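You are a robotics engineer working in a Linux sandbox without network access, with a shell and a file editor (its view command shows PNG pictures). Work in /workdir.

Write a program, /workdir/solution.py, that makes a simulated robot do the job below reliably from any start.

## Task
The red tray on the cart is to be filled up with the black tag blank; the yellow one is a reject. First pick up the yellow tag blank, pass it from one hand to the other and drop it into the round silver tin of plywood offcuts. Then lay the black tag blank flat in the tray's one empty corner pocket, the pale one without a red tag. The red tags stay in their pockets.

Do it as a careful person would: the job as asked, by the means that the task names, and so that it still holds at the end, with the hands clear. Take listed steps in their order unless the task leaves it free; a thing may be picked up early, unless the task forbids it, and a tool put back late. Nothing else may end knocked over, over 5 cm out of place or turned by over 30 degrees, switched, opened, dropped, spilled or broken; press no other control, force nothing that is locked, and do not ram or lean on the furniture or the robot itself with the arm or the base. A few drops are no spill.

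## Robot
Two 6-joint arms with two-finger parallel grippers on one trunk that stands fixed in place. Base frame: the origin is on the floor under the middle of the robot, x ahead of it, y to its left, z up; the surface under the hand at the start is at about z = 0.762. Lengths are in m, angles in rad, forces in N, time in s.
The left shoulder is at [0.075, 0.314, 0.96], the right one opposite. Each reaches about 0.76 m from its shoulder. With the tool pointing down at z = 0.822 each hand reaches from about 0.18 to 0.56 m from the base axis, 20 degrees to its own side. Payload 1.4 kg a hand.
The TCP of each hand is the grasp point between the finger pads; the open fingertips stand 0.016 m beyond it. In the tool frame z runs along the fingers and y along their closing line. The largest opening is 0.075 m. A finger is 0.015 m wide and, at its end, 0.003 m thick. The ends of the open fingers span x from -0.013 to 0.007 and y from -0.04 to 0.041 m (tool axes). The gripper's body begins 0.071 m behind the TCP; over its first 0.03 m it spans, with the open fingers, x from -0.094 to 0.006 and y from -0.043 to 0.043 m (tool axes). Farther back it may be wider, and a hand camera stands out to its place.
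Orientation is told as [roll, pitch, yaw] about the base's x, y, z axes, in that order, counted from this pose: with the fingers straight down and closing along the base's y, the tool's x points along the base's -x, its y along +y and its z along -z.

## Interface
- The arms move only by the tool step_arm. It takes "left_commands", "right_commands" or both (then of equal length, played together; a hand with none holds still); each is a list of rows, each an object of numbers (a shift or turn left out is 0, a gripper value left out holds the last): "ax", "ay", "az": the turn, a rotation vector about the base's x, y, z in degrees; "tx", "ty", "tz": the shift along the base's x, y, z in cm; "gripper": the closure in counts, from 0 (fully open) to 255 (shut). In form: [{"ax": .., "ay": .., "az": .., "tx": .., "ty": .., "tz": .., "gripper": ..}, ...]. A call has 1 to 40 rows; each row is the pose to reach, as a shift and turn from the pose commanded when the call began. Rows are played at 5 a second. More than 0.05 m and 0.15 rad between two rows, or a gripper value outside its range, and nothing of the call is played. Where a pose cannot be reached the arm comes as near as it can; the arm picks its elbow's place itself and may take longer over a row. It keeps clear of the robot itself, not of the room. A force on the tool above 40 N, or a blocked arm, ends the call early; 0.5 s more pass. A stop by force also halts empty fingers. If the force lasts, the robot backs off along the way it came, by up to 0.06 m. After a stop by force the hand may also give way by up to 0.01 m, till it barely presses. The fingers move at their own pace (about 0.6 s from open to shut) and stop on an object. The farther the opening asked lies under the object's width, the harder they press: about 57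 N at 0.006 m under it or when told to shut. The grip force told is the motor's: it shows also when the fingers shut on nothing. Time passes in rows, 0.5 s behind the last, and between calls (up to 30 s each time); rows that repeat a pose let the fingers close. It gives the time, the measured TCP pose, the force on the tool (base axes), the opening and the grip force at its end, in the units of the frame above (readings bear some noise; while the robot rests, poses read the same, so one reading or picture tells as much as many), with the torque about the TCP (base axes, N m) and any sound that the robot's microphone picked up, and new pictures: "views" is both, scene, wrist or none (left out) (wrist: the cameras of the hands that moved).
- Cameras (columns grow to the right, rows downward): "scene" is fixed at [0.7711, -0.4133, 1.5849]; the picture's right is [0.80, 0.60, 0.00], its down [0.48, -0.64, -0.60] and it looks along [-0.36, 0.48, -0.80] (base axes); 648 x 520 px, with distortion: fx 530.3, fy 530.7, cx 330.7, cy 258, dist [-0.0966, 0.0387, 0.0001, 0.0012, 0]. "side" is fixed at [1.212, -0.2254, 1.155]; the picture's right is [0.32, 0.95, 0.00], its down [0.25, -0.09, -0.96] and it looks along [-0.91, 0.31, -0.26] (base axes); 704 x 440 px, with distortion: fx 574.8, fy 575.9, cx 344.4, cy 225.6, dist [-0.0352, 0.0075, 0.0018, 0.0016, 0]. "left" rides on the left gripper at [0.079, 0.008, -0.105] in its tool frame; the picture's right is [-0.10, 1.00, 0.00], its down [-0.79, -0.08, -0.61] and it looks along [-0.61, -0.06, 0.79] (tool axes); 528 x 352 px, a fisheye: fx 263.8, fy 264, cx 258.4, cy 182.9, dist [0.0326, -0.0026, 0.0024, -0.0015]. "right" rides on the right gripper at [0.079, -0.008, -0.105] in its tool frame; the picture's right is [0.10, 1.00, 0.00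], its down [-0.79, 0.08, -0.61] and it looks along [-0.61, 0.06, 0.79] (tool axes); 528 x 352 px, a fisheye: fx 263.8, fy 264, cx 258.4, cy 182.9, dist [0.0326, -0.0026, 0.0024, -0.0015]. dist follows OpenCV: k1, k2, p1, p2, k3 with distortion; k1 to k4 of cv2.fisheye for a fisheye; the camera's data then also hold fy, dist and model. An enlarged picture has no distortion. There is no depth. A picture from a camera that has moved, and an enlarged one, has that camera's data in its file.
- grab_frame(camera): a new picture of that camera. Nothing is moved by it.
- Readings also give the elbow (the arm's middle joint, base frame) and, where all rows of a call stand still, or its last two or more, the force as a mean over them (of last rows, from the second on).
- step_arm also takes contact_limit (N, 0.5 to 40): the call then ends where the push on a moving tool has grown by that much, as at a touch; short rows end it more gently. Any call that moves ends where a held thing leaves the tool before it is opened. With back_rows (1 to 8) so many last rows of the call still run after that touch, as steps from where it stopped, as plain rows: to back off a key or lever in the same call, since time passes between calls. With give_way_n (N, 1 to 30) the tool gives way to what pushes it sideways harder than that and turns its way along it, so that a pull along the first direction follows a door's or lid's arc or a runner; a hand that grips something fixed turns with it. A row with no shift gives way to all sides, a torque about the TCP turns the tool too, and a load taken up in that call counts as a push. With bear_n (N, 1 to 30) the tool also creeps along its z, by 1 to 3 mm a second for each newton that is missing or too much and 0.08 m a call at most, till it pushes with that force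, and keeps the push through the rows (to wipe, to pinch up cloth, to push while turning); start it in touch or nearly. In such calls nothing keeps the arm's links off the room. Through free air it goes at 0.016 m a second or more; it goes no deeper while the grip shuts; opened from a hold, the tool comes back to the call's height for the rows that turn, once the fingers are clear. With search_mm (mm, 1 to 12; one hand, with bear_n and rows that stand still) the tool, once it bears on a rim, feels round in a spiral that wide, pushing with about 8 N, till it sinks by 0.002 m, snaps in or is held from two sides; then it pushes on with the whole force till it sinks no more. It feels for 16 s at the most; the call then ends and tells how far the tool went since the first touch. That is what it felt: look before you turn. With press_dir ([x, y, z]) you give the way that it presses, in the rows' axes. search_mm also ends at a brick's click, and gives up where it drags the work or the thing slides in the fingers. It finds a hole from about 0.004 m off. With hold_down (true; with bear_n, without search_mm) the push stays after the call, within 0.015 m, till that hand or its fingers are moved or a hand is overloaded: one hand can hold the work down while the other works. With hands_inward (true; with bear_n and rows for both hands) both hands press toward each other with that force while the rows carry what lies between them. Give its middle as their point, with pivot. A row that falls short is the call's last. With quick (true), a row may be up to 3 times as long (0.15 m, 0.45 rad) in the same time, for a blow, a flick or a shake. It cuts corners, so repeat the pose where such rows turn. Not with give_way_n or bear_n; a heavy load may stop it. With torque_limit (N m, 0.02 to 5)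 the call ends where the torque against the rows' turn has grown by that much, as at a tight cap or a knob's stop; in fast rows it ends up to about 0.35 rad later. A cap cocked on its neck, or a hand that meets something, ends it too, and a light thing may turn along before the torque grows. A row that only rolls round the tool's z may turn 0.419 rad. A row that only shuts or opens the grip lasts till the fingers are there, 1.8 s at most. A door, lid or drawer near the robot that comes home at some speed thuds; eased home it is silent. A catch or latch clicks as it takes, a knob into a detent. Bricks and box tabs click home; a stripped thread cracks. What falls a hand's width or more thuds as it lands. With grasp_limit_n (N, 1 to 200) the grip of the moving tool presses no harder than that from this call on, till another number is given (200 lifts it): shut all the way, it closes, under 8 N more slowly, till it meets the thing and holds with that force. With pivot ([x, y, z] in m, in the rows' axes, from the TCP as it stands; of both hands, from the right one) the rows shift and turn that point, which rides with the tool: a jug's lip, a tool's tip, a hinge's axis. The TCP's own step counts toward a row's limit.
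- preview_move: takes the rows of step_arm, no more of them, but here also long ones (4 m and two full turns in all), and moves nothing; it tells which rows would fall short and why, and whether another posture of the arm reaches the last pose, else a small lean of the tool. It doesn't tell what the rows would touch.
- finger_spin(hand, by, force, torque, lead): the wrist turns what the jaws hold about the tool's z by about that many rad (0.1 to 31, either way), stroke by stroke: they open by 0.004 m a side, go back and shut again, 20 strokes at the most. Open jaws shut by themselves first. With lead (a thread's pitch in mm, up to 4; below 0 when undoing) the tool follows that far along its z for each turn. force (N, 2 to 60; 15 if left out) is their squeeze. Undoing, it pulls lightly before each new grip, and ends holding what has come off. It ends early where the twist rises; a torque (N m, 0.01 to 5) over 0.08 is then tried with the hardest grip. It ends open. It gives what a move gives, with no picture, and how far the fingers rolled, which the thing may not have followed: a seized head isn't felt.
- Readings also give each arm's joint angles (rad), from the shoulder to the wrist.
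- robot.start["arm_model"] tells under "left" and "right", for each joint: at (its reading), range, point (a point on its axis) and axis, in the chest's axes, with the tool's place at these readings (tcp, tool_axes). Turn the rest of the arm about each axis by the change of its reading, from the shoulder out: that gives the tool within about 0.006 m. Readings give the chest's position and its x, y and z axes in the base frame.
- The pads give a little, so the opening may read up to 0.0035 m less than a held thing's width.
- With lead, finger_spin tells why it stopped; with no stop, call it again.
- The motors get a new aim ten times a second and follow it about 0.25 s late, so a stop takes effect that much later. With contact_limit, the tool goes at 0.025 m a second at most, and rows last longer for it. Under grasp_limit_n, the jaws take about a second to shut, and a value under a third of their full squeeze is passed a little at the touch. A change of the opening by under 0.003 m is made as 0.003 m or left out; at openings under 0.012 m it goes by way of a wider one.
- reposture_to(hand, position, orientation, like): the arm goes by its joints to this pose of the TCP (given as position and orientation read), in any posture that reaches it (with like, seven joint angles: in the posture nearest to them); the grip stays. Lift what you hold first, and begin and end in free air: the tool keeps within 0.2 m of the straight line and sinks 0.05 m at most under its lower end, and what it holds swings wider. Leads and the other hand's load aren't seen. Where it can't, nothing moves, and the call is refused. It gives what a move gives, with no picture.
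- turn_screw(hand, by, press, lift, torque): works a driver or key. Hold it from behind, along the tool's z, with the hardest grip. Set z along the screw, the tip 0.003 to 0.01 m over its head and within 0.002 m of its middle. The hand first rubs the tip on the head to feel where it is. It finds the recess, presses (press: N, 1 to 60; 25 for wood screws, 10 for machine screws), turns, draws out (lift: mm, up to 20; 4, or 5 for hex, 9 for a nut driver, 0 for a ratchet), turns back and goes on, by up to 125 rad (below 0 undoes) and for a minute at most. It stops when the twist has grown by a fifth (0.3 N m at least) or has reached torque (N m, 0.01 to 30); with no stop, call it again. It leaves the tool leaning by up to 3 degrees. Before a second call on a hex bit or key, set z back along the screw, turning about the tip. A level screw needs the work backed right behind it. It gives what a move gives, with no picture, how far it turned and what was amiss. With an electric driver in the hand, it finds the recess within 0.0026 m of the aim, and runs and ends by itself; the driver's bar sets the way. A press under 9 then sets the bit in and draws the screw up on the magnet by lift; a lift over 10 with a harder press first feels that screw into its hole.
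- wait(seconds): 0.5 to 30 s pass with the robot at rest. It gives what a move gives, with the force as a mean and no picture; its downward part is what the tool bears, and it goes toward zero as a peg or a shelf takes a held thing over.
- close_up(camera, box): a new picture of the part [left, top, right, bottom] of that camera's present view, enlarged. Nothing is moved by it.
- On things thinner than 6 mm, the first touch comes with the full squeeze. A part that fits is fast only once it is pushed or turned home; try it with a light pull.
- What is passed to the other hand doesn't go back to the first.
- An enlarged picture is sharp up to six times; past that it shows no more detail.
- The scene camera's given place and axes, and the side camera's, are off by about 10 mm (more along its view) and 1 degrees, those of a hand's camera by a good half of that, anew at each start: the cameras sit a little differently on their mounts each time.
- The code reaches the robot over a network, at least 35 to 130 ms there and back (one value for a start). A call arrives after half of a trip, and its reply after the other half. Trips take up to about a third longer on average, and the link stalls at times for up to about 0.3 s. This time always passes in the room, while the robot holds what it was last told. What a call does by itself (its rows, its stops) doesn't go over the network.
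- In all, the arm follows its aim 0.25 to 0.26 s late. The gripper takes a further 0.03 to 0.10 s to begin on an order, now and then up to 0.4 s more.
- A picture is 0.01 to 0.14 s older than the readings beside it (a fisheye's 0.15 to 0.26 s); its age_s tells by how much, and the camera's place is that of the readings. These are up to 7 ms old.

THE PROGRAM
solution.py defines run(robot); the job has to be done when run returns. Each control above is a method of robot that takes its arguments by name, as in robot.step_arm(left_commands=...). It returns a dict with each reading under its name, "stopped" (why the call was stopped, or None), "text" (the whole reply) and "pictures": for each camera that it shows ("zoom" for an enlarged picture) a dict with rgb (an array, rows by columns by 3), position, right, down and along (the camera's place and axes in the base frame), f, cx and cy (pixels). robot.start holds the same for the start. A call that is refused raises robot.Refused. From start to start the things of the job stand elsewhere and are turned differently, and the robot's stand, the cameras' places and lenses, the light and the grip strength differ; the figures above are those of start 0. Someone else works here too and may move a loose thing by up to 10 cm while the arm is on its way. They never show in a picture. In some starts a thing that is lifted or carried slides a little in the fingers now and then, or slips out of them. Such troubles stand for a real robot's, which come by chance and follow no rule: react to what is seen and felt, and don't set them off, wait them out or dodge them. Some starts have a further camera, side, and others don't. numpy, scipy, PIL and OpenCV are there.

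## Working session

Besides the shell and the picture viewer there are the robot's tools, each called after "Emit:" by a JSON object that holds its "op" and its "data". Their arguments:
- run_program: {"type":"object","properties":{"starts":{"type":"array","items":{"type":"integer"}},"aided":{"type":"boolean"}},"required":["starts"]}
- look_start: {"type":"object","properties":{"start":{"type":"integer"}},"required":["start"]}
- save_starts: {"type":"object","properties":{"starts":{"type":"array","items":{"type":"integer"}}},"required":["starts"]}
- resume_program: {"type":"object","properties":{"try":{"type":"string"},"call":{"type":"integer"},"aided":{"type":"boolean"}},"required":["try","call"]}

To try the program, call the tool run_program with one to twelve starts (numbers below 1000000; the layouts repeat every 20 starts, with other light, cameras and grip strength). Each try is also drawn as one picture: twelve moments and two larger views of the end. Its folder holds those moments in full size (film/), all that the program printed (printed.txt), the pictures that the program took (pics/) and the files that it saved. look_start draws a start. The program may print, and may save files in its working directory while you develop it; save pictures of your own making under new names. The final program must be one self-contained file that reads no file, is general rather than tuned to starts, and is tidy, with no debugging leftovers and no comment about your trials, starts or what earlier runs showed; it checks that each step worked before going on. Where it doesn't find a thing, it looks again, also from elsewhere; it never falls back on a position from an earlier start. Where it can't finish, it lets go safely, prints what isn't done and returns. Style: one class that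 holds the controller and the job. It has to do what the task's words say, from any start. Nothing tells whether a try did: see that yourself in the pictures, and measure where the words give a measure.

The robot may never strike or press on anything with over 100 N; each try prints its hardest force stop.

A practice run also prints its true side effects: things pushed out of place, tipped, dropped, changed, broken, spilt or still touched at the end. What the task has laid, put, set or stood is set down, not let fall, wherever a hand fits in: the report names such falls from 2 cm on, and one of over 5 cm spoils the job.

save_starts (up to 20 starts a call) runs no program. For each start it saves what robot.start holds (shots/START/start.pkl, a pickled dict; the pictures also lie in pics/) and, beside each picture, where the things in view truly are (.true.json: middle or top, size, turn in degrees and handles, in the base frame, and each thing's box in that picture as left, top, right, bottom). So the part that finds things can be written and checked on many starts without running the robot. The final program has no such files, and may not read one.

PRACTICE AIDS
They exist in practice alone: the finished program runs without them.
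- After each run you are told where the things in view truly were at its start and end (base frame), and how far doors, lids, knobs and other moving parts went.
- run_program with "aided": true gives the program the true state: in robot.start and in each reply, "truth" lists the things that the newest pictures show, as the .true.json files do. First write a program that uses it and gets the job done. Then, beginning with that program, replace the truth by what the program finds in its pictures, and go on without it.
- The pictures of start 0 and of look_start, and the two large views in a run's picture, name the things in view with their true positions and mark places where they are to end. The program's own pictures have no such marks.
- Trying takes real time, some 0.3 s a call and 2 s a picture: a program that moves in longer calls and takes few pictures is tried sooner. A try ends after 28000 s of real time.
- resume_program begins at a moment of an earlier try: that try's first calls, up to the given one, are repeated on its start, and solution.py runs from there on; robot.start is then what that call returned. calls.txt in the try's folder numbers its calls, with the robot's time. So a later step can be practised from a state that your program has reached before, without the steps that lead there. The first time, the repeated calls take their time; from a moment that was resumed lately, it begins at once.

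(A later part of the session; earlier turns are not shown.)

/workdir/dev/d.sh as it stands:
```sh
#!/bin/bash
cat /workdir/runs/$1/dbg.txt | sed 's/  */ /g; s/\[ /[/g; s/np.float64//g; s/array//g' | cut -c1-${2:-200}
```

Emit:
{"op": "run_program", "data": {"starts": [319,339,419,439,459,479,499,519]}}

```text
start 319: the program ran to its end; ended at 230 s after 193 calls; force stops 0; side effects: none; picture: runs/029_start319/film.png
truly, at the start (base frame, m): yellow tag blank middle [0.55, 0.246, 0.764], turned 139.0 degrees; offcut tin middle [0.484, -0.294, 0.797], turned 86.0 degrees; black tag blank middle [0.55, -0.015, 0.771], turned -90.0 degrees; red tray corner pocket top [0.526, -0.139, 0.766], turned -90.0 degrees; plywood offcut middle [0.462, -0.32, 0.769], turned -40.0 degrees; red tag blank middle [0.526, -0.056, 0.768], turned -90.0 degrees; plywood offcut middle [0.502, -0.323, 0.769], turned 32.0 degrees; red tag blank middle [0.581, -0.139, 0.768], turned -90.0 degrees; red tag blank middle [0.527, 0.026, 0.768], turned -90.0 degrees; red tag blank middle [0.581, -0.056, 0.768], turned -90.0 degrees; red tag blank middle [0.582, 0.026, 0.768], turned -90.0 degrees; red tag blank middle [0.527, 0.109, 0.768], turned -90.0 degrees; red tray middle [0.62, -0.015, 0.765], turned -90.0 degrees; red tag blank middle [0.658, -0.139, 0.768], turned -90.0 degrees
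truly, at the end (base frame, m): yellow tag blank middle [0.495, -0.289, 0.774], turned -179.0 degrees; offcut tin middle [0.484, -0.294, 0.797], turned 86.0 degrees; black tag blank middle [0.527, -0.14, 0.768], turned -90.0 degrees; red tray corner pocket top [0.527, -0.139, 0.766], turned -90.0 degrees; plywood offcut middle [0.462, -0.32, 0.769], turned -40.0 degrees; plywood offcut middle [0.502, -0.323, 0.769], turned 31.0 degrees
[222|137] seating [ 0.03 -0.14 -0.32] 1.341 [-0.15 -0.4  -0.49 -0.24]
Done: the yellow tag blank is in the tin, and the black one lies in the tray's corner pocket.

start 339: the program ran to its end; ended at 240 s after 191 calls; force stops 0; side effects: none; picture: runs/029_start339/film.png
truly, at the start (base frame, m): yellow tag blank middle [0.55, 0.246, 0.764], turned 139.0 degrees; offcut tin middle [0.484, -0.294, 0.797], turned 86.0 degrees; black tag blank middle [0.55, -0.015, 0.771], turned -90.0 degrees; red tray corner pocket top [0.526, -0.139, 0.766], turned -90.0 degrees; plywood offcut middle [0.452, -0.281, 0.769], turned -112.0 degrees; plywood offcut middle [0.462, -0.32, 0.769], turned -40.0 degrees; plywood offcut middle [0.517, -0.286, 0.769], turned 104.0 degrees; plywood offcut middle [0.502, -0.323, 0.769], turned 32.0 degrees; red tag blank middle [0.526, -0.056, 0.768], turned -90.0 degrees; red tag blank middle [0.581, -0.139, 0.768], turned -90.0 degrees; red tag blank middle [0.527, 0.026, 0.768], turned -90.0 degrees; red tag blank middle [0.581, -0.056, 0.768], turned -90.0 degrees
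truly, at the end (base frame, m): yellow tag blank middle [0.494, -0.289, 0.774], turned 180.0 degrees; offcut tin middle [0.484, -0.294, 0.797], turned 86.0 degrees; black tag blank middle [0.525, -0.139, 0.768], turned -90.0 degrees; red tray corner pocket top [0.527, -0.139, 0.766], turned -90.0 degrees; plywood offcut middle [0.462, -0.32, 0.769], turned -40.0 degrees; plywood offcut middle [0.452, -0.281, 0.769], turned -112.0 degrees; plywood offcut middle [0.502, -0.323, 0.769], turned 32.0 degrees
[232|131] seating [-0.16 -1.52  0.28] -0.087 [0.31 0.36 0.26 0.2 ]
Done: the yellow tag blank is in the tin, and the black one lies in the tray's corner pocket.

start 419: the program ran to its end; ended at 202 s after 133 calls; force stops 0; side effects: yellow blank on the floor; yellow blank was dropped, not set down; picture: runs/029_start419/film.png
truly, at the start (base frame, m): yellow tag blank middle [0.55, 0.246, 0.764], turned 139.0 degrees; offcut tin middle [0.484, -0.294, 0.797], turned 86.0 degrees; black tag blank middle [0.55, -0.015, 0.771], turned -90.0 degrees; red tray corner pocket top [0.526, -0.139, 0.766], turned -90.0 degrees; plywood offcut middle [0.452, -0.281, 0.769], turned -112.0 degrees; plywood offcut middle [0.486, -0.26, 0.769], turned 176.0 degrees; plywood offcut middle [0.462, -0.32, 0.769], turned -40.0 degrees; red tag blank middle [0.526, -0.056, 0.768], turned -90.0 degrees; red tag blank middle [0.581, -0.139, 0.768], turned -90.0 degrees; red tag blank middle [0.527, 0.026, 0.768], turned -90.0 degrees; red tag blank middle [0.581, -0.056, 0.768], turned -90.0 degrees; red tag blank middle [0.582, 0.026, 0.768], turned -90.0 degrees; red tag blank middle [0.527, 0.109, 0.768], turned -90.0 degrees; red tray middle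 [0.62, -0.015, 0.765], turned -90.0 degrees; red tag blank middle [0.658, -0.139, 0.768], turned -90.0 degrees
truly, at the end (base frame, m): yellow tag blank middle [0.153, -0.11, 0.002], turned -21.0 degrees; offcut tin middle [0.484, -0.294, 0.797], turned 86.0 degrees; black tag blank middle [0.55, -0.015, 0.771], turned -90.0 degrees; red tray corner pocket top [0.526, -0.139, 0.766], turned -90.0 degrees; plywood offcut middle [0.462, -0.32, 0.769], turned -40.0 degrees; plywood offcut middle [0.452, -0.281, 0.769], turned -112.0 degrees
left_joint angles: [-0.878, 0.017, 0.0, 1.646, 1.473, 1.553, -0.885]
left_elbow: [0.

start 439: the program ran to its end; ended at 220 s after 194 calls; force stops 0; side effects: none; picture: runs/029_start439/film.png
truly, at the start (base frame, m): yellow tag blank middle [0.55, 0.246, 0.764], turned 139.0 degrees; offcut tin middle [0.484, -0.294, 0.797], turned 86.0 degrees; black tag blank middle [0.55, -0.015, 0.771], turned -90.0 degrees; red tray corner pocket top [0.526, -0.139, 0.766], turned -90.0 degrees; plywood offcut middle [0.452, -0.281, 0.769], turned -112.0 degrees; plywood offcut middle [0.486, -0.26, 0.769], turned 176.0 degrees; plywood offcut middle [0.462, -0.32, 0.769], turned -40.0 degrees; plywood offcut middle [0.517, -0.286, 0.769], turned 104.0 degrees; red tag blank middle [0.526, -0.056, 0.768], turned -90.0 degrees; red tag blank middle [0.581, -0.139, 0.768], turned -90.0 degrees; red tag blank middle [0.527, 0.026, 0.768], turned -90.0 degrees; red tag blank middle [0.581, -0.056, 0.768], turned -90.0 degrees; red tag blank middle [0.582, 0.026, 0.768], turned -90.0 degrees
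truly, at the end (base frame, m): yellow tag blank middle [0.491, -0.29, 0.774], turned -177.0 degrees; offcut tin middle [0.484, -0.294, 0.797], turned 86.0 degrees; black tag blank middle [0.526, -0.138, 0.768], turned -90.0 degrees; red tray corner pocket top [0.527, -0.138, 0.766], turned -90.0 degrees; plywood offcut middle [0.462, -0.32, 0.769], turned -40.0 degrees; plywood offcut middle [0.452, -0.281, 0.769], turned -112.0 degrees
[213|132] seating [ 0.1   0.28 -0.22] 1.211 [ 0.14 -0.6  -0.58  0.16]
Done: the yellow tag blank is in the tin, and the black one lies in the tray's corner pocket.

start 459: the program ran to its end; ended at 306 s after 244 calls; force stops 0; side effects: none; picture: runs/029_start459/film.png
truly, at the start (base frame, m): yellow tag blank middle [0.55, 0.246, 0.764], turned 139.0 degrees; offcut tin middle [0.484, -0.294, 0.797], turned 86.0 degrees; black tag blank middle [0.55, -0.015, 0.771], turned -90.0 degrees; red tray corner pocket top [0.526, -0.139, 0.766], turned -90.0 degrees; plywood offcut middle [0.462, -0.32, 0.769], turned -40.0 degrees; plywood offcut middle [0.517, -0.286, 0.769], turned 104.0 degrees; plywood offcut middle [0.502, -0.323, 0.769], turned 32.0 degrees; red tag blank middle [0.526, -0.056, 0.768], turned -90.0 degrees; red tag blank middle [0.581, -0.139, 0.768], turned -90.0 degrees; red tag blank middle [0.527, 0.026, 0.768], turned -90.0 degrees; red tag blank middle [0.581, -0.056, 0.768], turned -90.0 degrees; red tag blank middle [0.582, 0.026, 0.768], turned -90.0 degrees
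truly, at the end (base frame, m): yellow tag blank middle [0.493, -0.287, 0.774], turned -178.0 degrees; offcut tin middle [0.484, -0.294, 0.797], turned 86.0 degrees; black tag blank middle [0.526, -0.139, 0.768], turned -90.0 degrees; red tray corner pocket top [0.526, -0.138, 0.766], turned -90.0 degrees; plywood offcut middle [0.462, -0.32, 0.769], turned -40.0 degrees; plywood offcut middle [0.502, -0.323, 0.769], turned 32.0 degrees
[298|188] seating [-0.77 -0.06 -0.34] 0.675 [-0.17 -0.39 -0.51 -0.29]
Done: the yellow tag blank is in the tin, and the black one lies in the tray's corner pocket.

start 479: the program ran to its end; ended at 295 s after 239 calls; force stops 0; side effects: none; picture: runs/029_start479/film.png
truly, at the start (base frame, m): yellow tag blank middle [0.55, 0.246, 0.764], turned 139.0 degrees; offcut tin middle [0.484, -0.294, 0.797], turned 86.0 degrees; black tag blank middle [0.55, -0.015, 0.771], turned -90.0 degrees; red tray corner pocket top [0.526, -0.139, 0.766], turned -90.0 degrees; plywood offcut middle [0.452, -0.281, 0.769], turned -112.0 degrees; plywood offcut middle [0.486, -0.26, 0.769], turned 176.0 degrees; red tag blank middle [0.526, -0.056, 0.768], turned -90.0 degrees; plywood offcut middle [0.462, -0.32, 0.769], turned -40.0 degrees; red tag blank middle [0.527, 0.026, 0.768], turned -90.0 degrees; plywood offcut middle [0.517, -0.286, 0.769], turned 104.0 degrees; plywood offcut middle [0.502, -0.323, 0.769], turned 32.0 degrees; red tag blank middle [0.581, -0.139, 0.768], turned -90.0 degrees; red tag blank middle [0.581, -0.056, 0.768], turned -90.0 degrees; red tag blank middle [0.527, 0.109, 0.768], turned -90.0 degrees; red tag blank middle [0.582, 0.026, 0.768], turned -90.0 degrees
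truly, at the end (base frame, m): yellow tag blank middle [0.495, -0.288, 0.774], turned -179.0 degrees; offcut tin middle [0.484, -0.294, 0.797], turned 86.0 degrees; black tag blank middle [0.527, -0.139, 0.768], turned -90.0 degrees; red tray corner pocket top [0.527, -0.139, 0.766], turned -90.0 degrees; plywood offcut middle [0.462, -0.32, 0.769], turned -40.0 degrees; plywood offcut middle [0.452, -0.281, 0.769], turned -112.0 degrees; plywood offcut middle [0.502, -0.323, 0.769], turned 32.0 degrees
[286|164] seating [ 0.04 -0.35 -0.11] 1.029 [ 0.04 -0.11 -0.27 -0.11]
Done: the yellow tag blank is in the tin, and the black one lies in the tray's corner pocket.

start 499: the program ran to its end; ended at 262 s after 219 calls; force stops 0; side effects: none; picture: runs/029_start499/film.png
truly, at the start (base frame, m): yellow tag blank middle [0.55, 0.246, 0.764], turned 139.0 degrees; offcut tin middle [0.484, -0.294, 0.797], turned 86.0 degrees; black tag blank middle [0.55, -0.015, 0.771], turned -90.0 degrees; red tray corner pocket top [0.526, -0.139, 0.766], turned -90.0 degrees; plywood offcut middle [0.462, -0.32, 0.769], turned -40.0 degrees; red tag blank middle [0.526, -0.056, 0.768], turned -90.0 degrees; plywood offcut middle [0.502, -0.323, 0.769], turned 32.0 degrees; red tag blank middle [0.581, -0.139, 0.768], turned -90.0 degrees; red tag blank middle [0.527, 0.026, 0.768], turned -90.0 degrees; red tag blank middle [0.581, -0.056, 0.768], turned -90.0 degrees; red tag blank middle [0.582, 0.026, 0.768], turned -90.0 degrees; red tag blank middle [0.527, 0.109, 0.768], turned -90.0 degrees; red tray middle [0.62, -0.015, 0.765], turned -90.0 degrees; red tag blank middle [0.658, -0.139, 0.768], turned -90.0 degrees
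truly, at the end (base frame, m): yellow tag blank middle [0.496, -0.293, 0.774], turned -178.0 degrees; offcut tin middle [0.484, -0.294, 0.797], turned 86.0 degrees; black tag blank middle [0.527, -0.139, 0.768], turned -90.0 degrees; red tray corner pocket top [0.527, -0.139, 0.766], turned -90.0 degrees; plywood offcut middle [0.462, -0.32, 0.769], turned -40.0 degrees; plywood offcut middle [0.502, -0.323, 0.769], turned 32.0 degrees
[254|146] seating [-0.75  0.47 -0.19] 0.704 [ 0.02 -0.21 -0.39 -0.16]
Done: the yellow tag blank is in the tin, and the black one lies in the tray's corner pocket.

start 519: the program ran to its end; ended at 274 s after 184 calls; force stops 0; side effects: yellow blank on the floor; scrap tin was pushed out of place; picture: runs/029_start519/film.png
truly, at the start (base frame, m): yellow tag blank middle [0.55, 0.246, 0.764], turned 139.0 degrees; offcut tin middle [0.484, -0.294, 0.797], turned 86.0 degrees; black tag blank middle [0.55, -0.015, 0.771], turned -90.0 degrees; red tray corner pocket top [0.526, -0.139, 0.766], turned -90.0 degrees; plywood offcut middle [0.452, -0.281, 0.769], turned -112.0 degrees; plywood offcut middle [0.462, -0.32, 0.769], turned -40.0 degrees; plywood offcut middle [0.502, -0.323, 0.769], turned 32.0 degrees; red tag blank middle [0.526, -0.056, 0.768], turned -90.0 degrees; red tag blank middle [0.581, -0.139, 0.768], turned -90.0 degrees; red tag blank middle [0.527, 0.026, 0.768], turned -90.0 degrees; red tag blank middle [0.581, -0.056, 0.768], turned -90.0 degrees; red tag blank middle [0.582, 0.026, 0.768], turned -90.0 degrees; red tag blank middle [0.527, 0.109, 0.768], turned -90.0 degrees
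truly, at the end (base frame, m): yellow tag blank middle [0.12, -0.314, 0.002], turned -111.0 degrees; offcut tin middle [0.472, -0.357, 0.797], turned 86.0 degrees; black tag blank middle [0.55, -0.015, 0.771], turned -90.0 degrees; red tray corner pocket top [0.526, -0.139, 0.766], turned -90.0 degrees

Not done: the yellow tag blank is not in the tin and the black tag blank is not in its pocket (the tin was not found).
```

```bash
cd /workdir/dev; for s in 419 519; do echo == $s; ./d.sh 029_start$s 170 | grep -vE "^(left|right|chest)" | sed -n '/gripped/,$p' | head -75; done; sed -n '/def pinch(/,/def drop_in_tin/p' p4_task.py
```

```text
== 419
[81|30] gripped 0.045 [1.0, 0.6, 2.4]
[83|31] tag yellow 191 [45, 52, 45, 49] True [191, 191, 103, 35, 68, 88, 191, 96, 0, 92, 90, 191, 191, 0, 40]
[83|32] meeting [0.4 -0.05 0.88] 1
[91|33] tag yellow fixed 191 [45, 52, 45, 49] True 
[102|34] tag yellow 236 [45, 50, 36, 73] True [0, 204, 204, 204, 204, 204, 204, 204, 204, 204, 203, 165, 157, 204, 204]
[102|35] pinch view 1.0 [410.89 -23.66 864.31] [-44.17 -20.71 -120.2 ]
[106|36] tag yellow 236 [45, 49, 36, 72] True [21, 202, 164, 201, 202, 202, 201, 202, 202, 202, 202, 160, 156, 202, 201]
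[106|37] pinch view 1.0 [423.47 2.31 856.55] [-40.23 -18.08 -120.74]
[111|38] tag yellow 191 [45, 52, 39, 73] True [64, 209, 111, 106, 101, 209, 208, 209, 168, 208, 208, 88, 169, 209, 67]
[111|39] pinch view 0.5 [442.63 40.11 833.92] [-34.5 -13.68 -120.79]
[118|40] in
[118|41] before [360.5 -4.3 865.2]
[120|42] pinched 0.0 [362.1 -2.2 866.7]
[135|43] tag yellow fixed 191 [45, 52, 45, 49] True 
[147|44] tag yellow 236 [45, 46, 38, 73] True [71, 202, 202, 201, 202, 202, 202, 202, 202, 202, 201, 162, 162, 202, 202]
[147|45] pinch view 1.0 [417.13 -30.04 858.46] [-44.67 -21.54 -118.36]
[151|46] tag yellow 236 [45, 45, 38, 73] True [45, 200, 199, 200, 201, 200, 200, 200, 200, 199, 200, 107, 161, 200, 199]
[151|47] pinch view 1.0 [435.85 -10.15 854.42] [-40.66 -21.54 -115.85]
[155|48] tag yellow 226 [45, 46, 40, 70] True [39, 201, 200, 201, 189, 201, 200, 201, 200, 200, 198, 75, 90, 104, 200]
[155|49] pinch view 0.5 [460.32 13.75 845.7 ] [-34.72 -20.92 -113.68]
[163|50] in
[163|51] before [413.4 -62.6 939.3]
[165|52] pinched 0.0 [419.5 -58.2 932.9]
[169|53] Traceback (most recent call last):
 File "solution.py", line 1264, in run
 step()
 ~~~~^^
 File "solution.py", line 1139, in reject_yellow
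 held = self.hand_over(grasp[0], other, held)
 File "solution.py", line 1060, in hand_over
 self.park(leaver)
 ~~~~~~~~~^^^^^^^^
 File "solution.py", line 660, in park
 if self.travel(**{hand: frame((0.19, 0.51 * SIDE[hand], 1.02), DOWN) for hand in hands}):
 ~~~~~~~~~~~^^^^^^^^^^^^^^^^^^^^^^^^^^^^^^^^^^^^^^^^^^^^^^^^^^^^^^^^^^^^^^^^^^^^^^^^^^
 File "solution.py", line 612, in travel
 return self.play({hand: self.swing(hand, pose) for hand, pose in poses.items()})
 ~~~~~~~~~^^^^^^^^^^^^^^^^^^^^^^^^^^^^^^^^^^^^^^^^^^^^^^^^^^^^^^^^^^^^^^^^
 File "solution.py", line 583, in play
 self.state = self.robot.step_arm(**commands, **options)
 ~~~~~~~~~~~~~~~~~~~^^^^^^^^^^^^^^^^^^^^^^^
 ~~~~~~~~~~~~^^
Refused: row 1 steps farther than a row can; nothing moved

Not done: the yellow tag blank is not in the tin and the black tag blank is not in its pocket (row 1 steps farther than a row can; nothing moved).
[170|54] STOPPED stopped in row 2 (left hand): the force on the tool changed by as much as was asked (hand on the other arm); the commanded pose now lies on the row's lin
[171|55] STOPPED stopped in row 1 (left hand): the force on the tool changed by as much as was asked (hand on the other arm); the commanded pose now lies on the row's lin
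[172|56] STOPPED stopped in row 1 (left hand): the force on the tool changed by as much as was asked; the commanded pose now lies on the row's line, as far along as the t
[190|57] STOPPED stopped in row 20 (right hand): the force on the tool changed by as much as was asked; the commanded pose now lies on the row's line, as far along as the
== 519
[88|44] gripped 0.045 [-4.7, 1.4, 3.2]
[92|45] tag yellow 195 [45, 53, 45, 52] True [195, 195, 194, 63, 21, 93, 195, 99, 0, 93, 89, 195, 110, 78, 54]
[92|46] meeting [0.4 -0.05 0.88] 1
[100|47] tag yellow fixed 193 [45, 51, 45, 52] True 
[111|48] tag yellow 236 [45, 53, 34, 72] True [22, 204, 204, 204, 204, 204, 204, 204, 204, 204, 204, 169, 204, 204, 204]
[111|49] pinch view 1.0 [412.64 -20.39 861.3 ] [-43.34 -20.44 -120.11]
[115|50] tag yellow 236 [45, 52, 35, 73] True [24, 205, 205, 205, 205, 205, 205, 205, 205, 205, 205, 104, 118, 205, 205]
[115|51] pinch view 1.0 [425.14 4.52 853.72] [-39.73 -18.03 -120.41]
[119|52] tag yellow 204 [45, 53, 37, 70] True [0, 205, 109, 105, 149, 205, 204, 205, 204, 204, 204, 46, 165, 205, 67]
[119|53] pinch view 0.5 [445.94 44.48 832.53] [-33.33 -13.3 -120.86]
[127|54] in
[127|55] before [403.6 11.2 837.1]
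[129|56] pinched 0.0 [412.1 7.2 842.8]
[143|57] tag yellow fixed 193 [45, 51, 45, 52] True 
[155|58] tag yellow 236 [45, 54, 34, 73] True [0, 206, 206, 205, 206, 206, 206, 206, 206, 206, 206, 107, 206, 206, 206]
[155|59] pinch view 1.0 [412.69 -28.16 873.24] [-45.06 -23.31 -119.74]
[158|60] tag yellow 236 [45, 53, 34, 70] True [19, 202, 201, 201, 201, 201, 202, 202, 201, 201, 201, 105, 117, 202, 201]
[158|61] pinch view 1.0 [424.27 -3.8 868.51] [-42.26 -21.53 -120.61]
[163|62] tag yellow 220 [45, 53, 37, 73] True [0, 208, 106, 110, 84, 208, 208, 208, 208, 208, 208, 0, 109, 208, 65]
[163|63] pinch view 0.5 [441.49 37.35 844.31] [-35.73 -15.33 -121.37]
[171|64] in
[171|65] before [404.5 15.4 865.4]
[173|66] pinched 0.002 [398.4 11.4 853.1]
[189|67] tin [500.88 -295.53 831.38] [-0.19 0.37] 21 72 False
[196|68] tin sighting [508. -296. 832.]
[201|69] tin [484.89 -305.98 837.37] [-6.27 1.28] 33 86 False
[207|70] tin sighting [482. -312. 832.]
[212|71] tin [494.15 -290.39 817.17] [1.54 2.88] 69 69 True
[216|72] tin [490.5 -294.6 828.52] [1.37 4.65] 85 108 True
[218|73] tin [491.3 -292.86 828.44] [2.27 2.66] 78 93 True
[222|74] tin [499.5 -301.91 819.94] [-5.07 6.02] 44 94 False
[222|75] tin [501.66 -314.63 830.15] [2.54 3.15] 78 95 True
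[237|76] tin sighting None
[246|77] tin sighting None
[251|78] tin sighting None
[251|79] Traceback (most recent call last):
 File "solution.py", line 1264, in run
 step()
 ~~~~^^
 File "solution.py", line 1143, in reject_yellow
 released = self.drop_in_tin(taker, held)
 File "solution.py", line 1108, in drop_in_tin
 raise RuntimeError("the tin was not found")
RuntimeError: the tin was not found

Not done: the yellow tag blank is not in the tin and the black tag blank is not in its pocket (the tin was not found).
    def pinch(self, taker, tag, side):
        """Closes in on the tag that the other hand holds, and pinches its faces. Tells whether it has it."""
        self.travel(**{taker: pinch_pose(tag, side, 1.3)})
        places = []
        for away in (1.0, 1.0, 0.5):
            if not self.reach(taker, pinch_pose(tag, side, away)):
                return False
            view = self.look_at(taker, apply(tag, outline(0.13, 0.13)))
            tag = fit_tag(view, "yellow", tag, *spot_held(view, tag))
            if tag is None:
                return False
            places.append(tag[:3, 3])
            DBG("pinch view", away, tag[:3, 3] * 1000, np.degrees(rotvec(tag[:3, :3])))
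        tag = moved(tag, np.clip(places[-1] - places[-2], -0.008, 0.008))
        level = pinch_pose(tag @ frame(X * 0.035), side)
        if not (self.reach(taker, level) and self.reach(taker, pinch_pose(tag, side), 0.002, step=0.012)):
            return False
        DBG("in", view=self.look_at(taker, apply(tag, outline(0.1, 0.1))), tag=tag)
        DBG("before", self.tool(taker)[:3, 3] * 1000)
        self.grip(taker, 0, 6)
        DBG("pinched", self.opening(taker), self.tool(taker)[:3, 3] * 1000)
        return self.holds_faces(taker)

    def hand_over(self, giver, taker, held):
        """Passes the yellow tag. Returns its pose in the taker's tool, or None if it was lost before that."""
        meeting, side = self.choose_meeting(giver, taker, held)
        DBG("meeting", meeting[:3, 3], side)
        self.rise(giver, 0.87)
        for _ in range(3):
            if self.holds_edges(giver):
                self.travel(**{giver: meeting @ inv(held)})
            held = self.in_hand(giver, "yellow", held)
            if held is None:
                self.let_go(giver)
                return None
            self.grip(taker, 0.045, 1)
            passed = self.pinch(taker, self.tool(giver) @ held, side)
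            leaver = giver if passed else taker
            self.grip(leaver, OPENING if passed else 0.045)
            self.nudge(leaver, -0.06 * self.tool(leaver)[:3, 2])
            self.park(leaver)
            self.grip(leaver, OPENING, 1)
            if passed:
                return inv(pinch_pose(np.eye(4), side))
        raise RuntimeError("the yellow tag blank could not be passed to the other hand")

    def drop_pose(self, hand, held, tin):
        """The tool pose that lets the tag go low in the tin, with its yellow face upwards.

        A tag that hangs from the fingers is let go beyond the middle, to topple back over the offcuts.
        """
        outward = unit((tin[:3, 3] - self.chain[hand]["point"][0])[:2])
        best, beyond = (0.15, 0.0) if self.holds_edges(hand) else (0.5, 0.012)
        options = []
        for lean in (best, best - 0.2, best + 0.2):
            for roll in (np.pi / 2, -np.pi / 2):
                axes = rot(Z * np.arctan2(outward[1], outward[0])) @ rot(-Y * lean) @ rot(Z * roll) @ DOWN
                corners = apply(frame(axes=axes) @ held, outline(TAG_L, TAG_W))
                depth = min(TIN_H - 0.02 + corners[:, 2].min(), 0.0)
                pose = tin @ frame((*(outward * beyond - corners.mean(0)[:2]), -depth), axes)
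                joints, room = self.inverse(hand, pose)
                if min(room, self.room(hand, moved(pose, Z * 0.07))) > 0.05:
                    face_down = (axes @ held[:3, :3])[2, 2] < 0
                    cost = abs(lean - best) + 0.2 * abs(joints[5] - self.joints(hand)[5]) + face_down
                    options.append((cost, len(options), pose))
        if not options:
            raise RuntimeError("the tin is out of reach")
        return min(options)[2]

    def drop_in_tin(self, hand, held):
```

View /workdir/runs/029_start419/film.png

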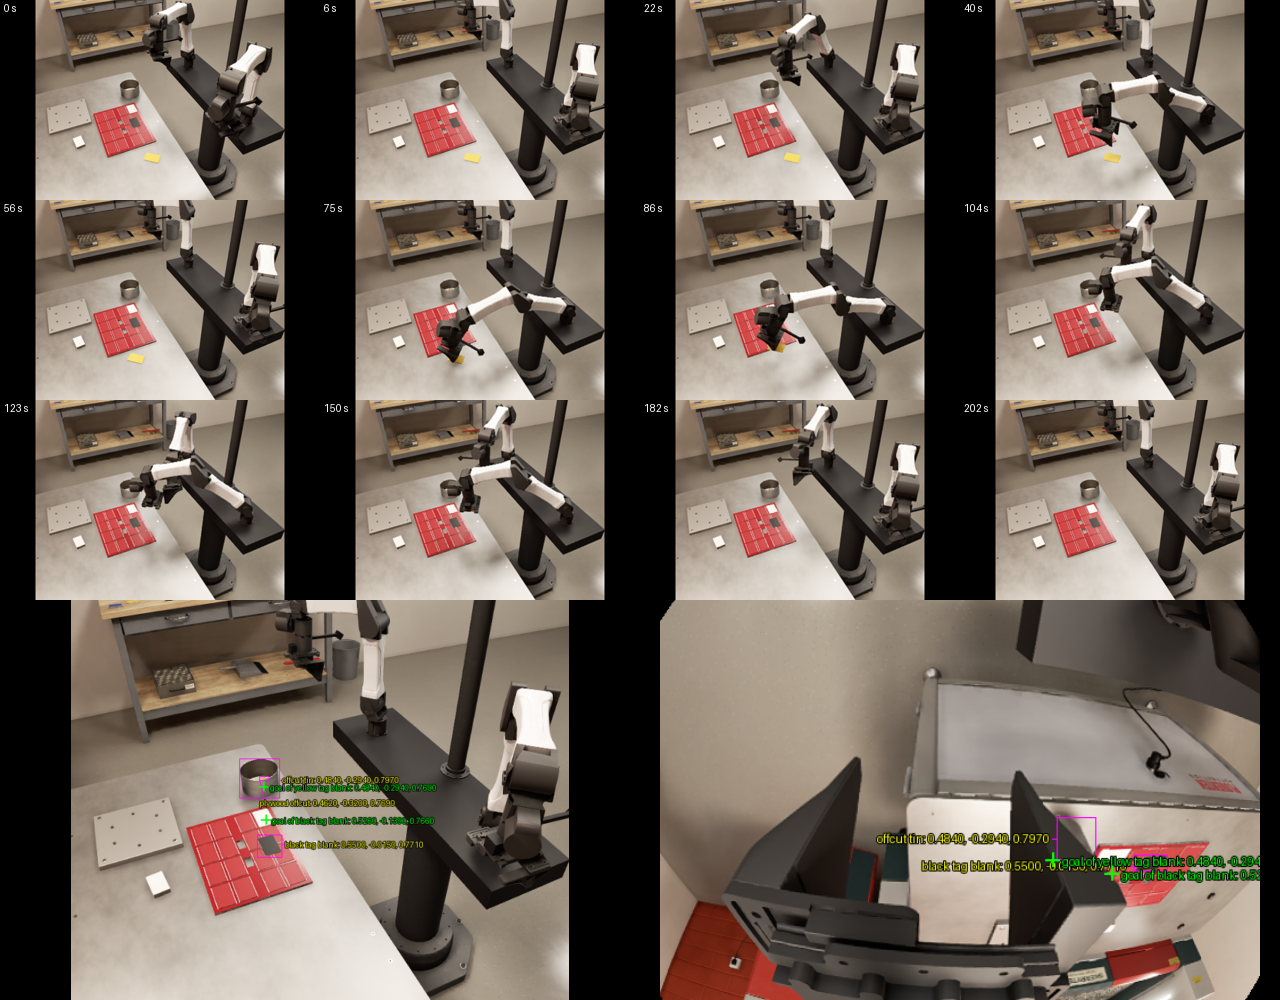

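View /workdir/runs/029_start519/film.png

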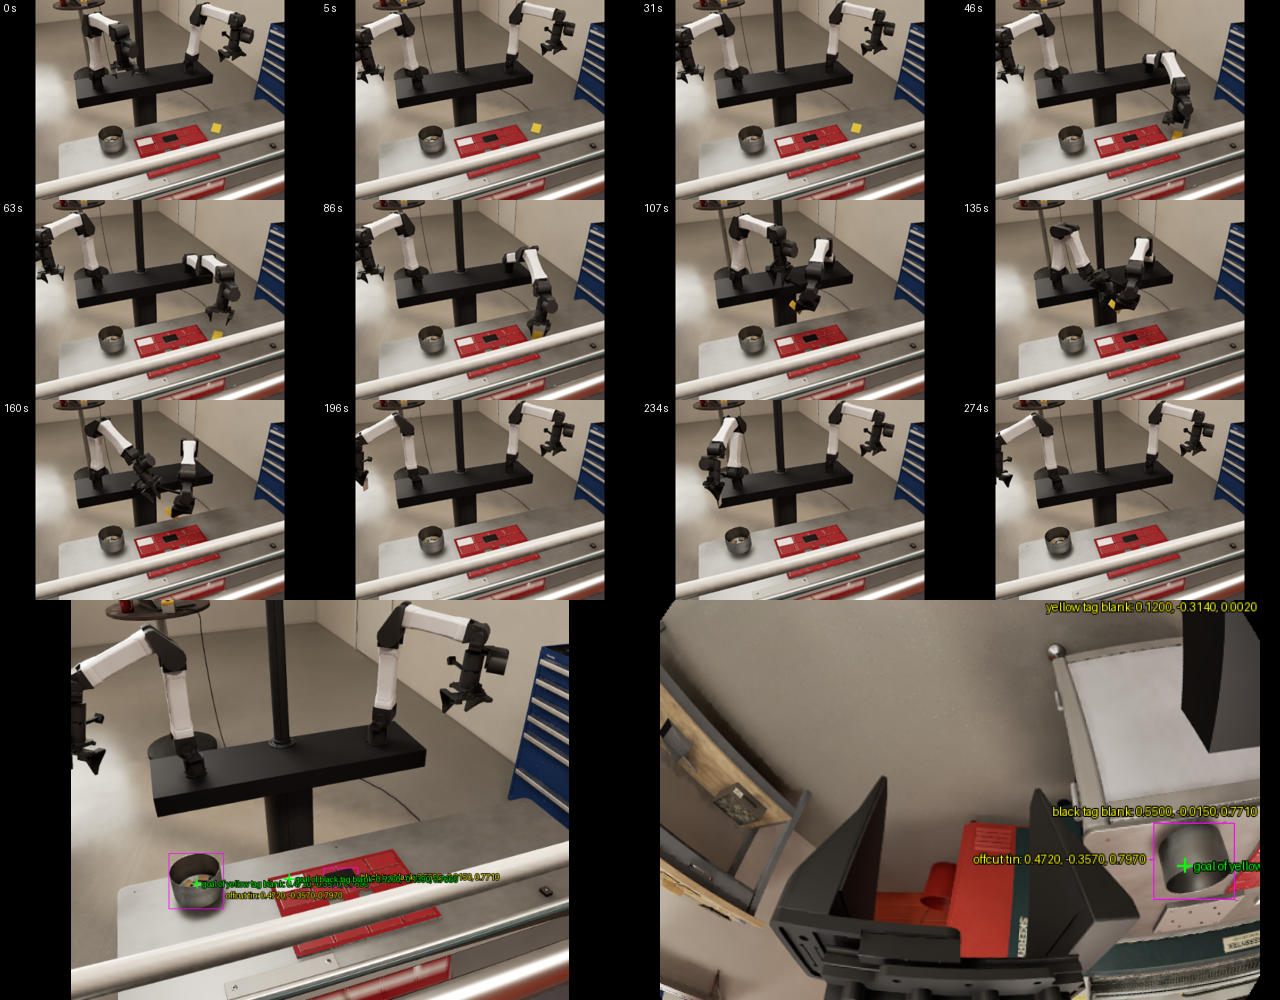

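```bash
cd /workdir && for s in 419 519; do echo == $s; dev/d.sh 029_start$s 150 | sed -n '1,/gripped/p' | grep -E "sighting|grasp|False|gripped"; done; python3 - <<'E'
import glob,re,numpy as np
for d in sorted(glob.glob('runs/0[12]*')):
    try: T=open(d+'/dbg.txt').read()
    except: continue
    if 'meeting' not in T: continue
    pre=T[:T.index('meeting')]
    g=re.findall(r"grasp \('(\w+)', (?:np.float64\()?(-?[\d.]+)",pre)
    if not g: continue
    P=[np.array(m.split(),float) for m in re.findall(r'pinch view [\d.]+ \[([^\]]*)\]',T)]
    meet=re.findall(r'meeting (.*)',T)[0]
    lean=np.degrees(float(g[-1][1]))
    run=[round(float(np.linalg.norm(P[i+1]-P[i])),1) for i in range(2)] if len(P)>2 else None
    if abs(lean)>1 or len(P)!=3 or max(run)>6: print(d[5:],g[-1][0],round(lean),meet,len(P),run,re.findall(r'pinched (\S+)',T))
E
```

```text
== 419
[4|0] pocket sighting [625. -26. 769.] [535. -152. 769.]
[4|1] tin sighting [494. -304. 832.]
[32|4] sighting yellow [548. 230. 765.]
[32|5] grasp ('left', (0.08726646259971647))
[40|8] grasp ('left', (0.08726646259971647))
[45|9] tag yellow 236 [0, 0, 0, 0] False 
[56|13] sighting yellow [620. 204. 765.]
[56|14] grasp ('left', (0.4363323129985824))
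[64|17] grasp ('left', (0.4363323129985824))
[81|30] gripped 0.045 [1.0, 0.6, 2.4]
== 519
[4|0] pocket sighting [631. -23. 769.] [547. -141. 769.]
[4|1] tin sighting [506. -294. 832.]
[31|4] sighting yellow [566. 236. 765.]
[31|5] grasp ('left', (0.17453292519943295))
[39|8] grasp ('left', (0.08726646259971647))
[44|11] tag yellow 236 [0, 0, 0, 0] False 
[54|15] sighting yellow [616. 212. 765.]
[54|16] grasp ('left', (0.4363323129985824))
[63|19] grasp ('left', (0.4363323129985824))
[68|20] tag yellow 236 [1, 36, 1, 0] False 
[88|44] gripped 0.045 [-4.7, 1.4, 3.2]
011_start1 left -57 [ 0.4  -0.05  0.88] -126.496 1 3 [6.7, 8.8] ['0.002']
012_start1 left -57 [ 0.4  -0.05  0.88] -126.496 1 3 [9.5, 8.5] ['0.002']
012_start6 left -57 [ 0.4  -0.05  0.88] -126.48 1 3 [1.4, 6.2] ['0.002']
013_start0 left 57 [ 0.4  -0.05  0.88] -126.487 1 3 [17.7, 20.2] ['0.002']
013_start19 left 57 [ 0.4  -0.05  0.88] -126.477 1 3 [1.9, 2.4] ['0.002']
013_start7 left 57 [ 0.4  -0.05  0.88] -126.465 1 3 [0.9, 1.1] ['0.002']
014_start17 left -57 [0.4  0.   0.88] -121.405 1 3 [0.7, 3.0] ['0.002']
014_start2 left 57 [ 0.4  -0.05  0.88] -126.488 1 3 [1.6, 6.8] ['0.002']
014_start4 left -57 [0.4  0.   0.88] -121.397 1 3 [1.8, 3.8] ['0.002']
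014_start5 left 57 [0.4  0.   0.88] -121.39 1 3 [1.2, 3.0] ['0.002']
014_start8 left -57 [ 0.4  -0.05  0.88] -126.463 1 3 [1.6, 4.5] ['0.002']
014_start9 left -57 [0.4  0.   0.88] -121.423 1 3 [2.8, 2.3] ['0.002']
016_start23 left -57 [0.4  0.   0.88] -121.405 1 3 [1.5, 3.8] ['0.002']
016_start31 left 57 [ 0.4  -0.05  0.88] -126.496 1 3 [3.6, 5.8] ['0.002']
016_start32 left -57 [ 0.4  -0.05  0.88] -126.488 1 3 [4.5, 3.2] ['0.002']
016_start33 left -57 [0.4  0.   0.88] -121.386 1 3 [1.0, 6.0] ['0.002']
016_start34 left 57 [0.4  0.   0.88] -121.378 1 3 [0.2, 1.6] ['0.002']
016_start35 left -57 [0.4  0.   0.88] -121.401 1 3 [1.0, 5.5] ['0.002']
016_start36 left -57 [ 0.4  -0.05  0.88] -126.499 1 3 [2.7, 5.8] ['0.002']
016_start38 left 57 [0.4  0.   0.88] -121.405 1 3 [3.4, 3.2] ['0.002']
016_start50 left 57 [ 0.4  -0.05  0.88] -126.477 1 3 [1.2, 2.5] ['0.002']
017_start17 left -57 [0.4  0.   0.88] -121.405 1 3 [0.9, 2.6] ['0.002']
017_start41 left -57 [ 0.4  -0.05  0.88] -126.501 1 3 [9.8, 7.7] ['0.002']
017_start42 left 57 [ 0.4  -0.05  0.88] -126.488 1 3 [3.3, 8.3] ['0.002']
017_start43 left -57 [0.4  0.   0.88] -121.399 1 3 [1.7, 3.3] ['0.002']
017_start44 left -57 [0.4  0.   0.88] -121.415 1 3 [2.3, 2.7] ['0.002']
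017_start45 left 57 [0.4  0.   0.88] -121.386 1 3 [1.5, 2.8] ['0.002']
017_start46 left -57 [ 0.4  -0.05  0.88] -126.484 1 3 [1.3, 9.0] ['0.002']
018_start52 left -57 [ 0.4  -0.05  0.88] -126.491 1 3 [4.5, 5.3] ['0.002']
018_start53 left -57 [0.4  0.   0.88] -121.404 1 3 [2.9, 6.8] ['0.002']
018_start55 left -57 [0.4  0.   0.88] -121.383 1 3 [1.8, 4.8] ['0.002']
018_start56 left -57 [ 0.4  -0.05  0.88] -126.491 1 3 [3.6, 5.9] ['0.002']
018_start57 left -57 [0.4  0.   0.88] -121.405 1 3 [2.8, 1.6] ['0.002']
018_start58 left -57 [0.4  0.   0.88] -121.378 1 3 [1.6, 2.7] ['0.002']
018_start59 left 57 [ 0.4  -0.05  0.88] -126.483 1 3 [2.9, 4.2] ['0.002']
018_start60 left 57 [ 0.4  -0.05  0.88] -126.485 1 3 [1.6, 1.0] ['0.002']
018_start61 left -57 [ 0.4  -0.05  0.88] -126.476 1 3 [9.9, 8.8] ['0.002']
019_start24 left -57 [0.4  0.   0.88] -121.388 1 3 [2.0, 3.9] ['0.002']
019_start47 left 57 [ 0.4  -0.05  0.88] -126.476 1 3 [1.6, 1.9] ['0.002']
019_start52 left -57 [ 0.4  -0.05  0.88] -126.491 1 3 [3.6, 4.9] ['0.002']
019_start59 left 57 [ 0.4  -0.05  0.88] -126.483 1 3 [2.0, 3.5] ['0.002']
019_start79 left 57 [ 0.4  -0.05  0.88] -126.507 1 3 [1.6, 2.2] ['0.002']
020_start100 left 57 [ 0.4  -0.05  0.88] -126.492 1 3 [1.4, 1.8] ['0.002']
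020_start101 left -57 [ 0.4  -0.05  0.88] -126.477 1 3 [9.4, 8.9] ['0.002']
020_start102 left 57 [ 0.4  -0.05  0.88] -126.499 1 3 [1.9, 6.1] ['0.002']
020_start103 left -57 [0.4  0.   0.88] -121.398 1 3 [1.7, 2.7] ['0.002']
020_start104 left -57 [0.4  0.   0.88] -121.371 1 3 [1.4, 3.2] ['0.002']
020_start105 left 57 [ 0.4  -0.05  0.88] -126.488 1 3 [0.8, 3.0] ['0.002']
020_start106 left -57 [ 0.4  -0.05  0.88] -126.477 1 3 [1.6, 4.4] ['0.002']
020_start107 left 57 [0.4  0.   0.88] -121.391 1 3 [0.7, 2.2] ['0.002']
020_start108 left -57 [ 0.4  -0.05  0.88] -126.446 1 3 [1.7, 4.8] ['0.002']
020_start109 left -57 [0.4  0.   0.88] -121.398 1 3 [1.0, 1.2] ['0.002']
020_start110 left 57 [ 0.4  -0.05  0.88] -126.472 1 3 [1.5, 2.9] ['0.002']
020_start111 left 57 [ 0.4  -0.05  0.88] -126.496 1 3 [3.5, 6.5] ['0.002']
021_start121 left 0 [ 0.4  -0.05  0.88] -126.465 1 3 [6.3, 8.7] ['0.002']
021_start122 left 0 [ 0.4  -0.05  0.88] -126.491 1 3 [2.2, 6.4] ['0.002']
022_start113 left 15 [0.4  0.   0.88] -121.405 1 3 [2.1, 6.6] ['0.002']
022_start117 left 10 [0.4  0.   0.88] -121.388 1 3 [0.9, 2.7] ['0.002']
022_start119 left 5 [ 0.4  -0.05  0.88] -126.48 1 3 [1.5, 3.1] ['0.002']
022_start142 left 0 [ 0.4  -0.05  0.88] -126.499 1 3 [2.2, 7.1] ['0.002']
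024_start200 left 20 [ 0.4  -0.05  0.88] -126.466 1 3 [15.1, 18.8] ['0.002']
024_start213 left 15 [0.4  0.   0.88] -121.379 1 3 [1.3, 5.5] ['0.002']
024_start217 left 10 [0.4  0.   0.88] -121.386 1 3 [4.2, 2.2] ['0.002']
027_start319 left 5 [ 0.4  -0.05  0.88] 1 3 [1.9, 2.8] ['0.002']
028_start319 left 5 [ 0.4  -0.05  0.88] 1 3 [1.0, 3.0] ['0.002']
028_start339 left 5 [ 0.4  -0.05  0.88] 1 3 [2.9, 4.0] ['0.002']
028_start359 left 5 [ 0.4  -0.05  0.88] 1 3 [1.8, 1.8] ['0.002']
028_start379 left 5 [ 0.4  -0.05  0.88] 1 3 [1.3, 2.5] ['0.002']
028_start399 left 20 [ 0.4  -0.05  0.88] 1 3 [12.5, 14.0] ['0.002']
028_start419 left 5 [ 0.4  -0.05  0.88] 1 3 [2.1, 2.4] ['0.002']
029_start319 left 5 [ 0.4  -0.05  0.88] 1 3 [1.8, 2.7] ['0.002']
029_start339 left 5 [ 0.4  -0.05  0.88] 1 3 [2.5, 2.6] ['0.002']
029_start419 left 25 [ 0.4  -0.05  0.88] 1 6 [29.9, 48.0] ['0.0', '0.0']
029_start439 left 5 [ 0.4  -0.05  0.88] 1 3 [3.3, 2.3] ['0.002']
029_start459 left 20 [ 0.4  -0.05  0.88] 1 3 [12.7, 13.1] ['0.002']
029_start479 left 25 [ 0.4  -0.05  0.88] 1 3 [28.5, 39.6] ['0.002']
029_start499 left 5 [ 0.4  -0.05  0.88] 1 3 [1.5, 3.1] ['0.002']
029_start519 left 25 [ 0.4  -0.05  0.88] 1 6 [28.9, 49.8] ['0.0', '0.002']
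```

```bash
cd /workdir/dev && python3 show.py s=400 029_start419:33,34,36,38,40,50 029_start519:48,50,52,54,64,67
```

```text
(no output)
```

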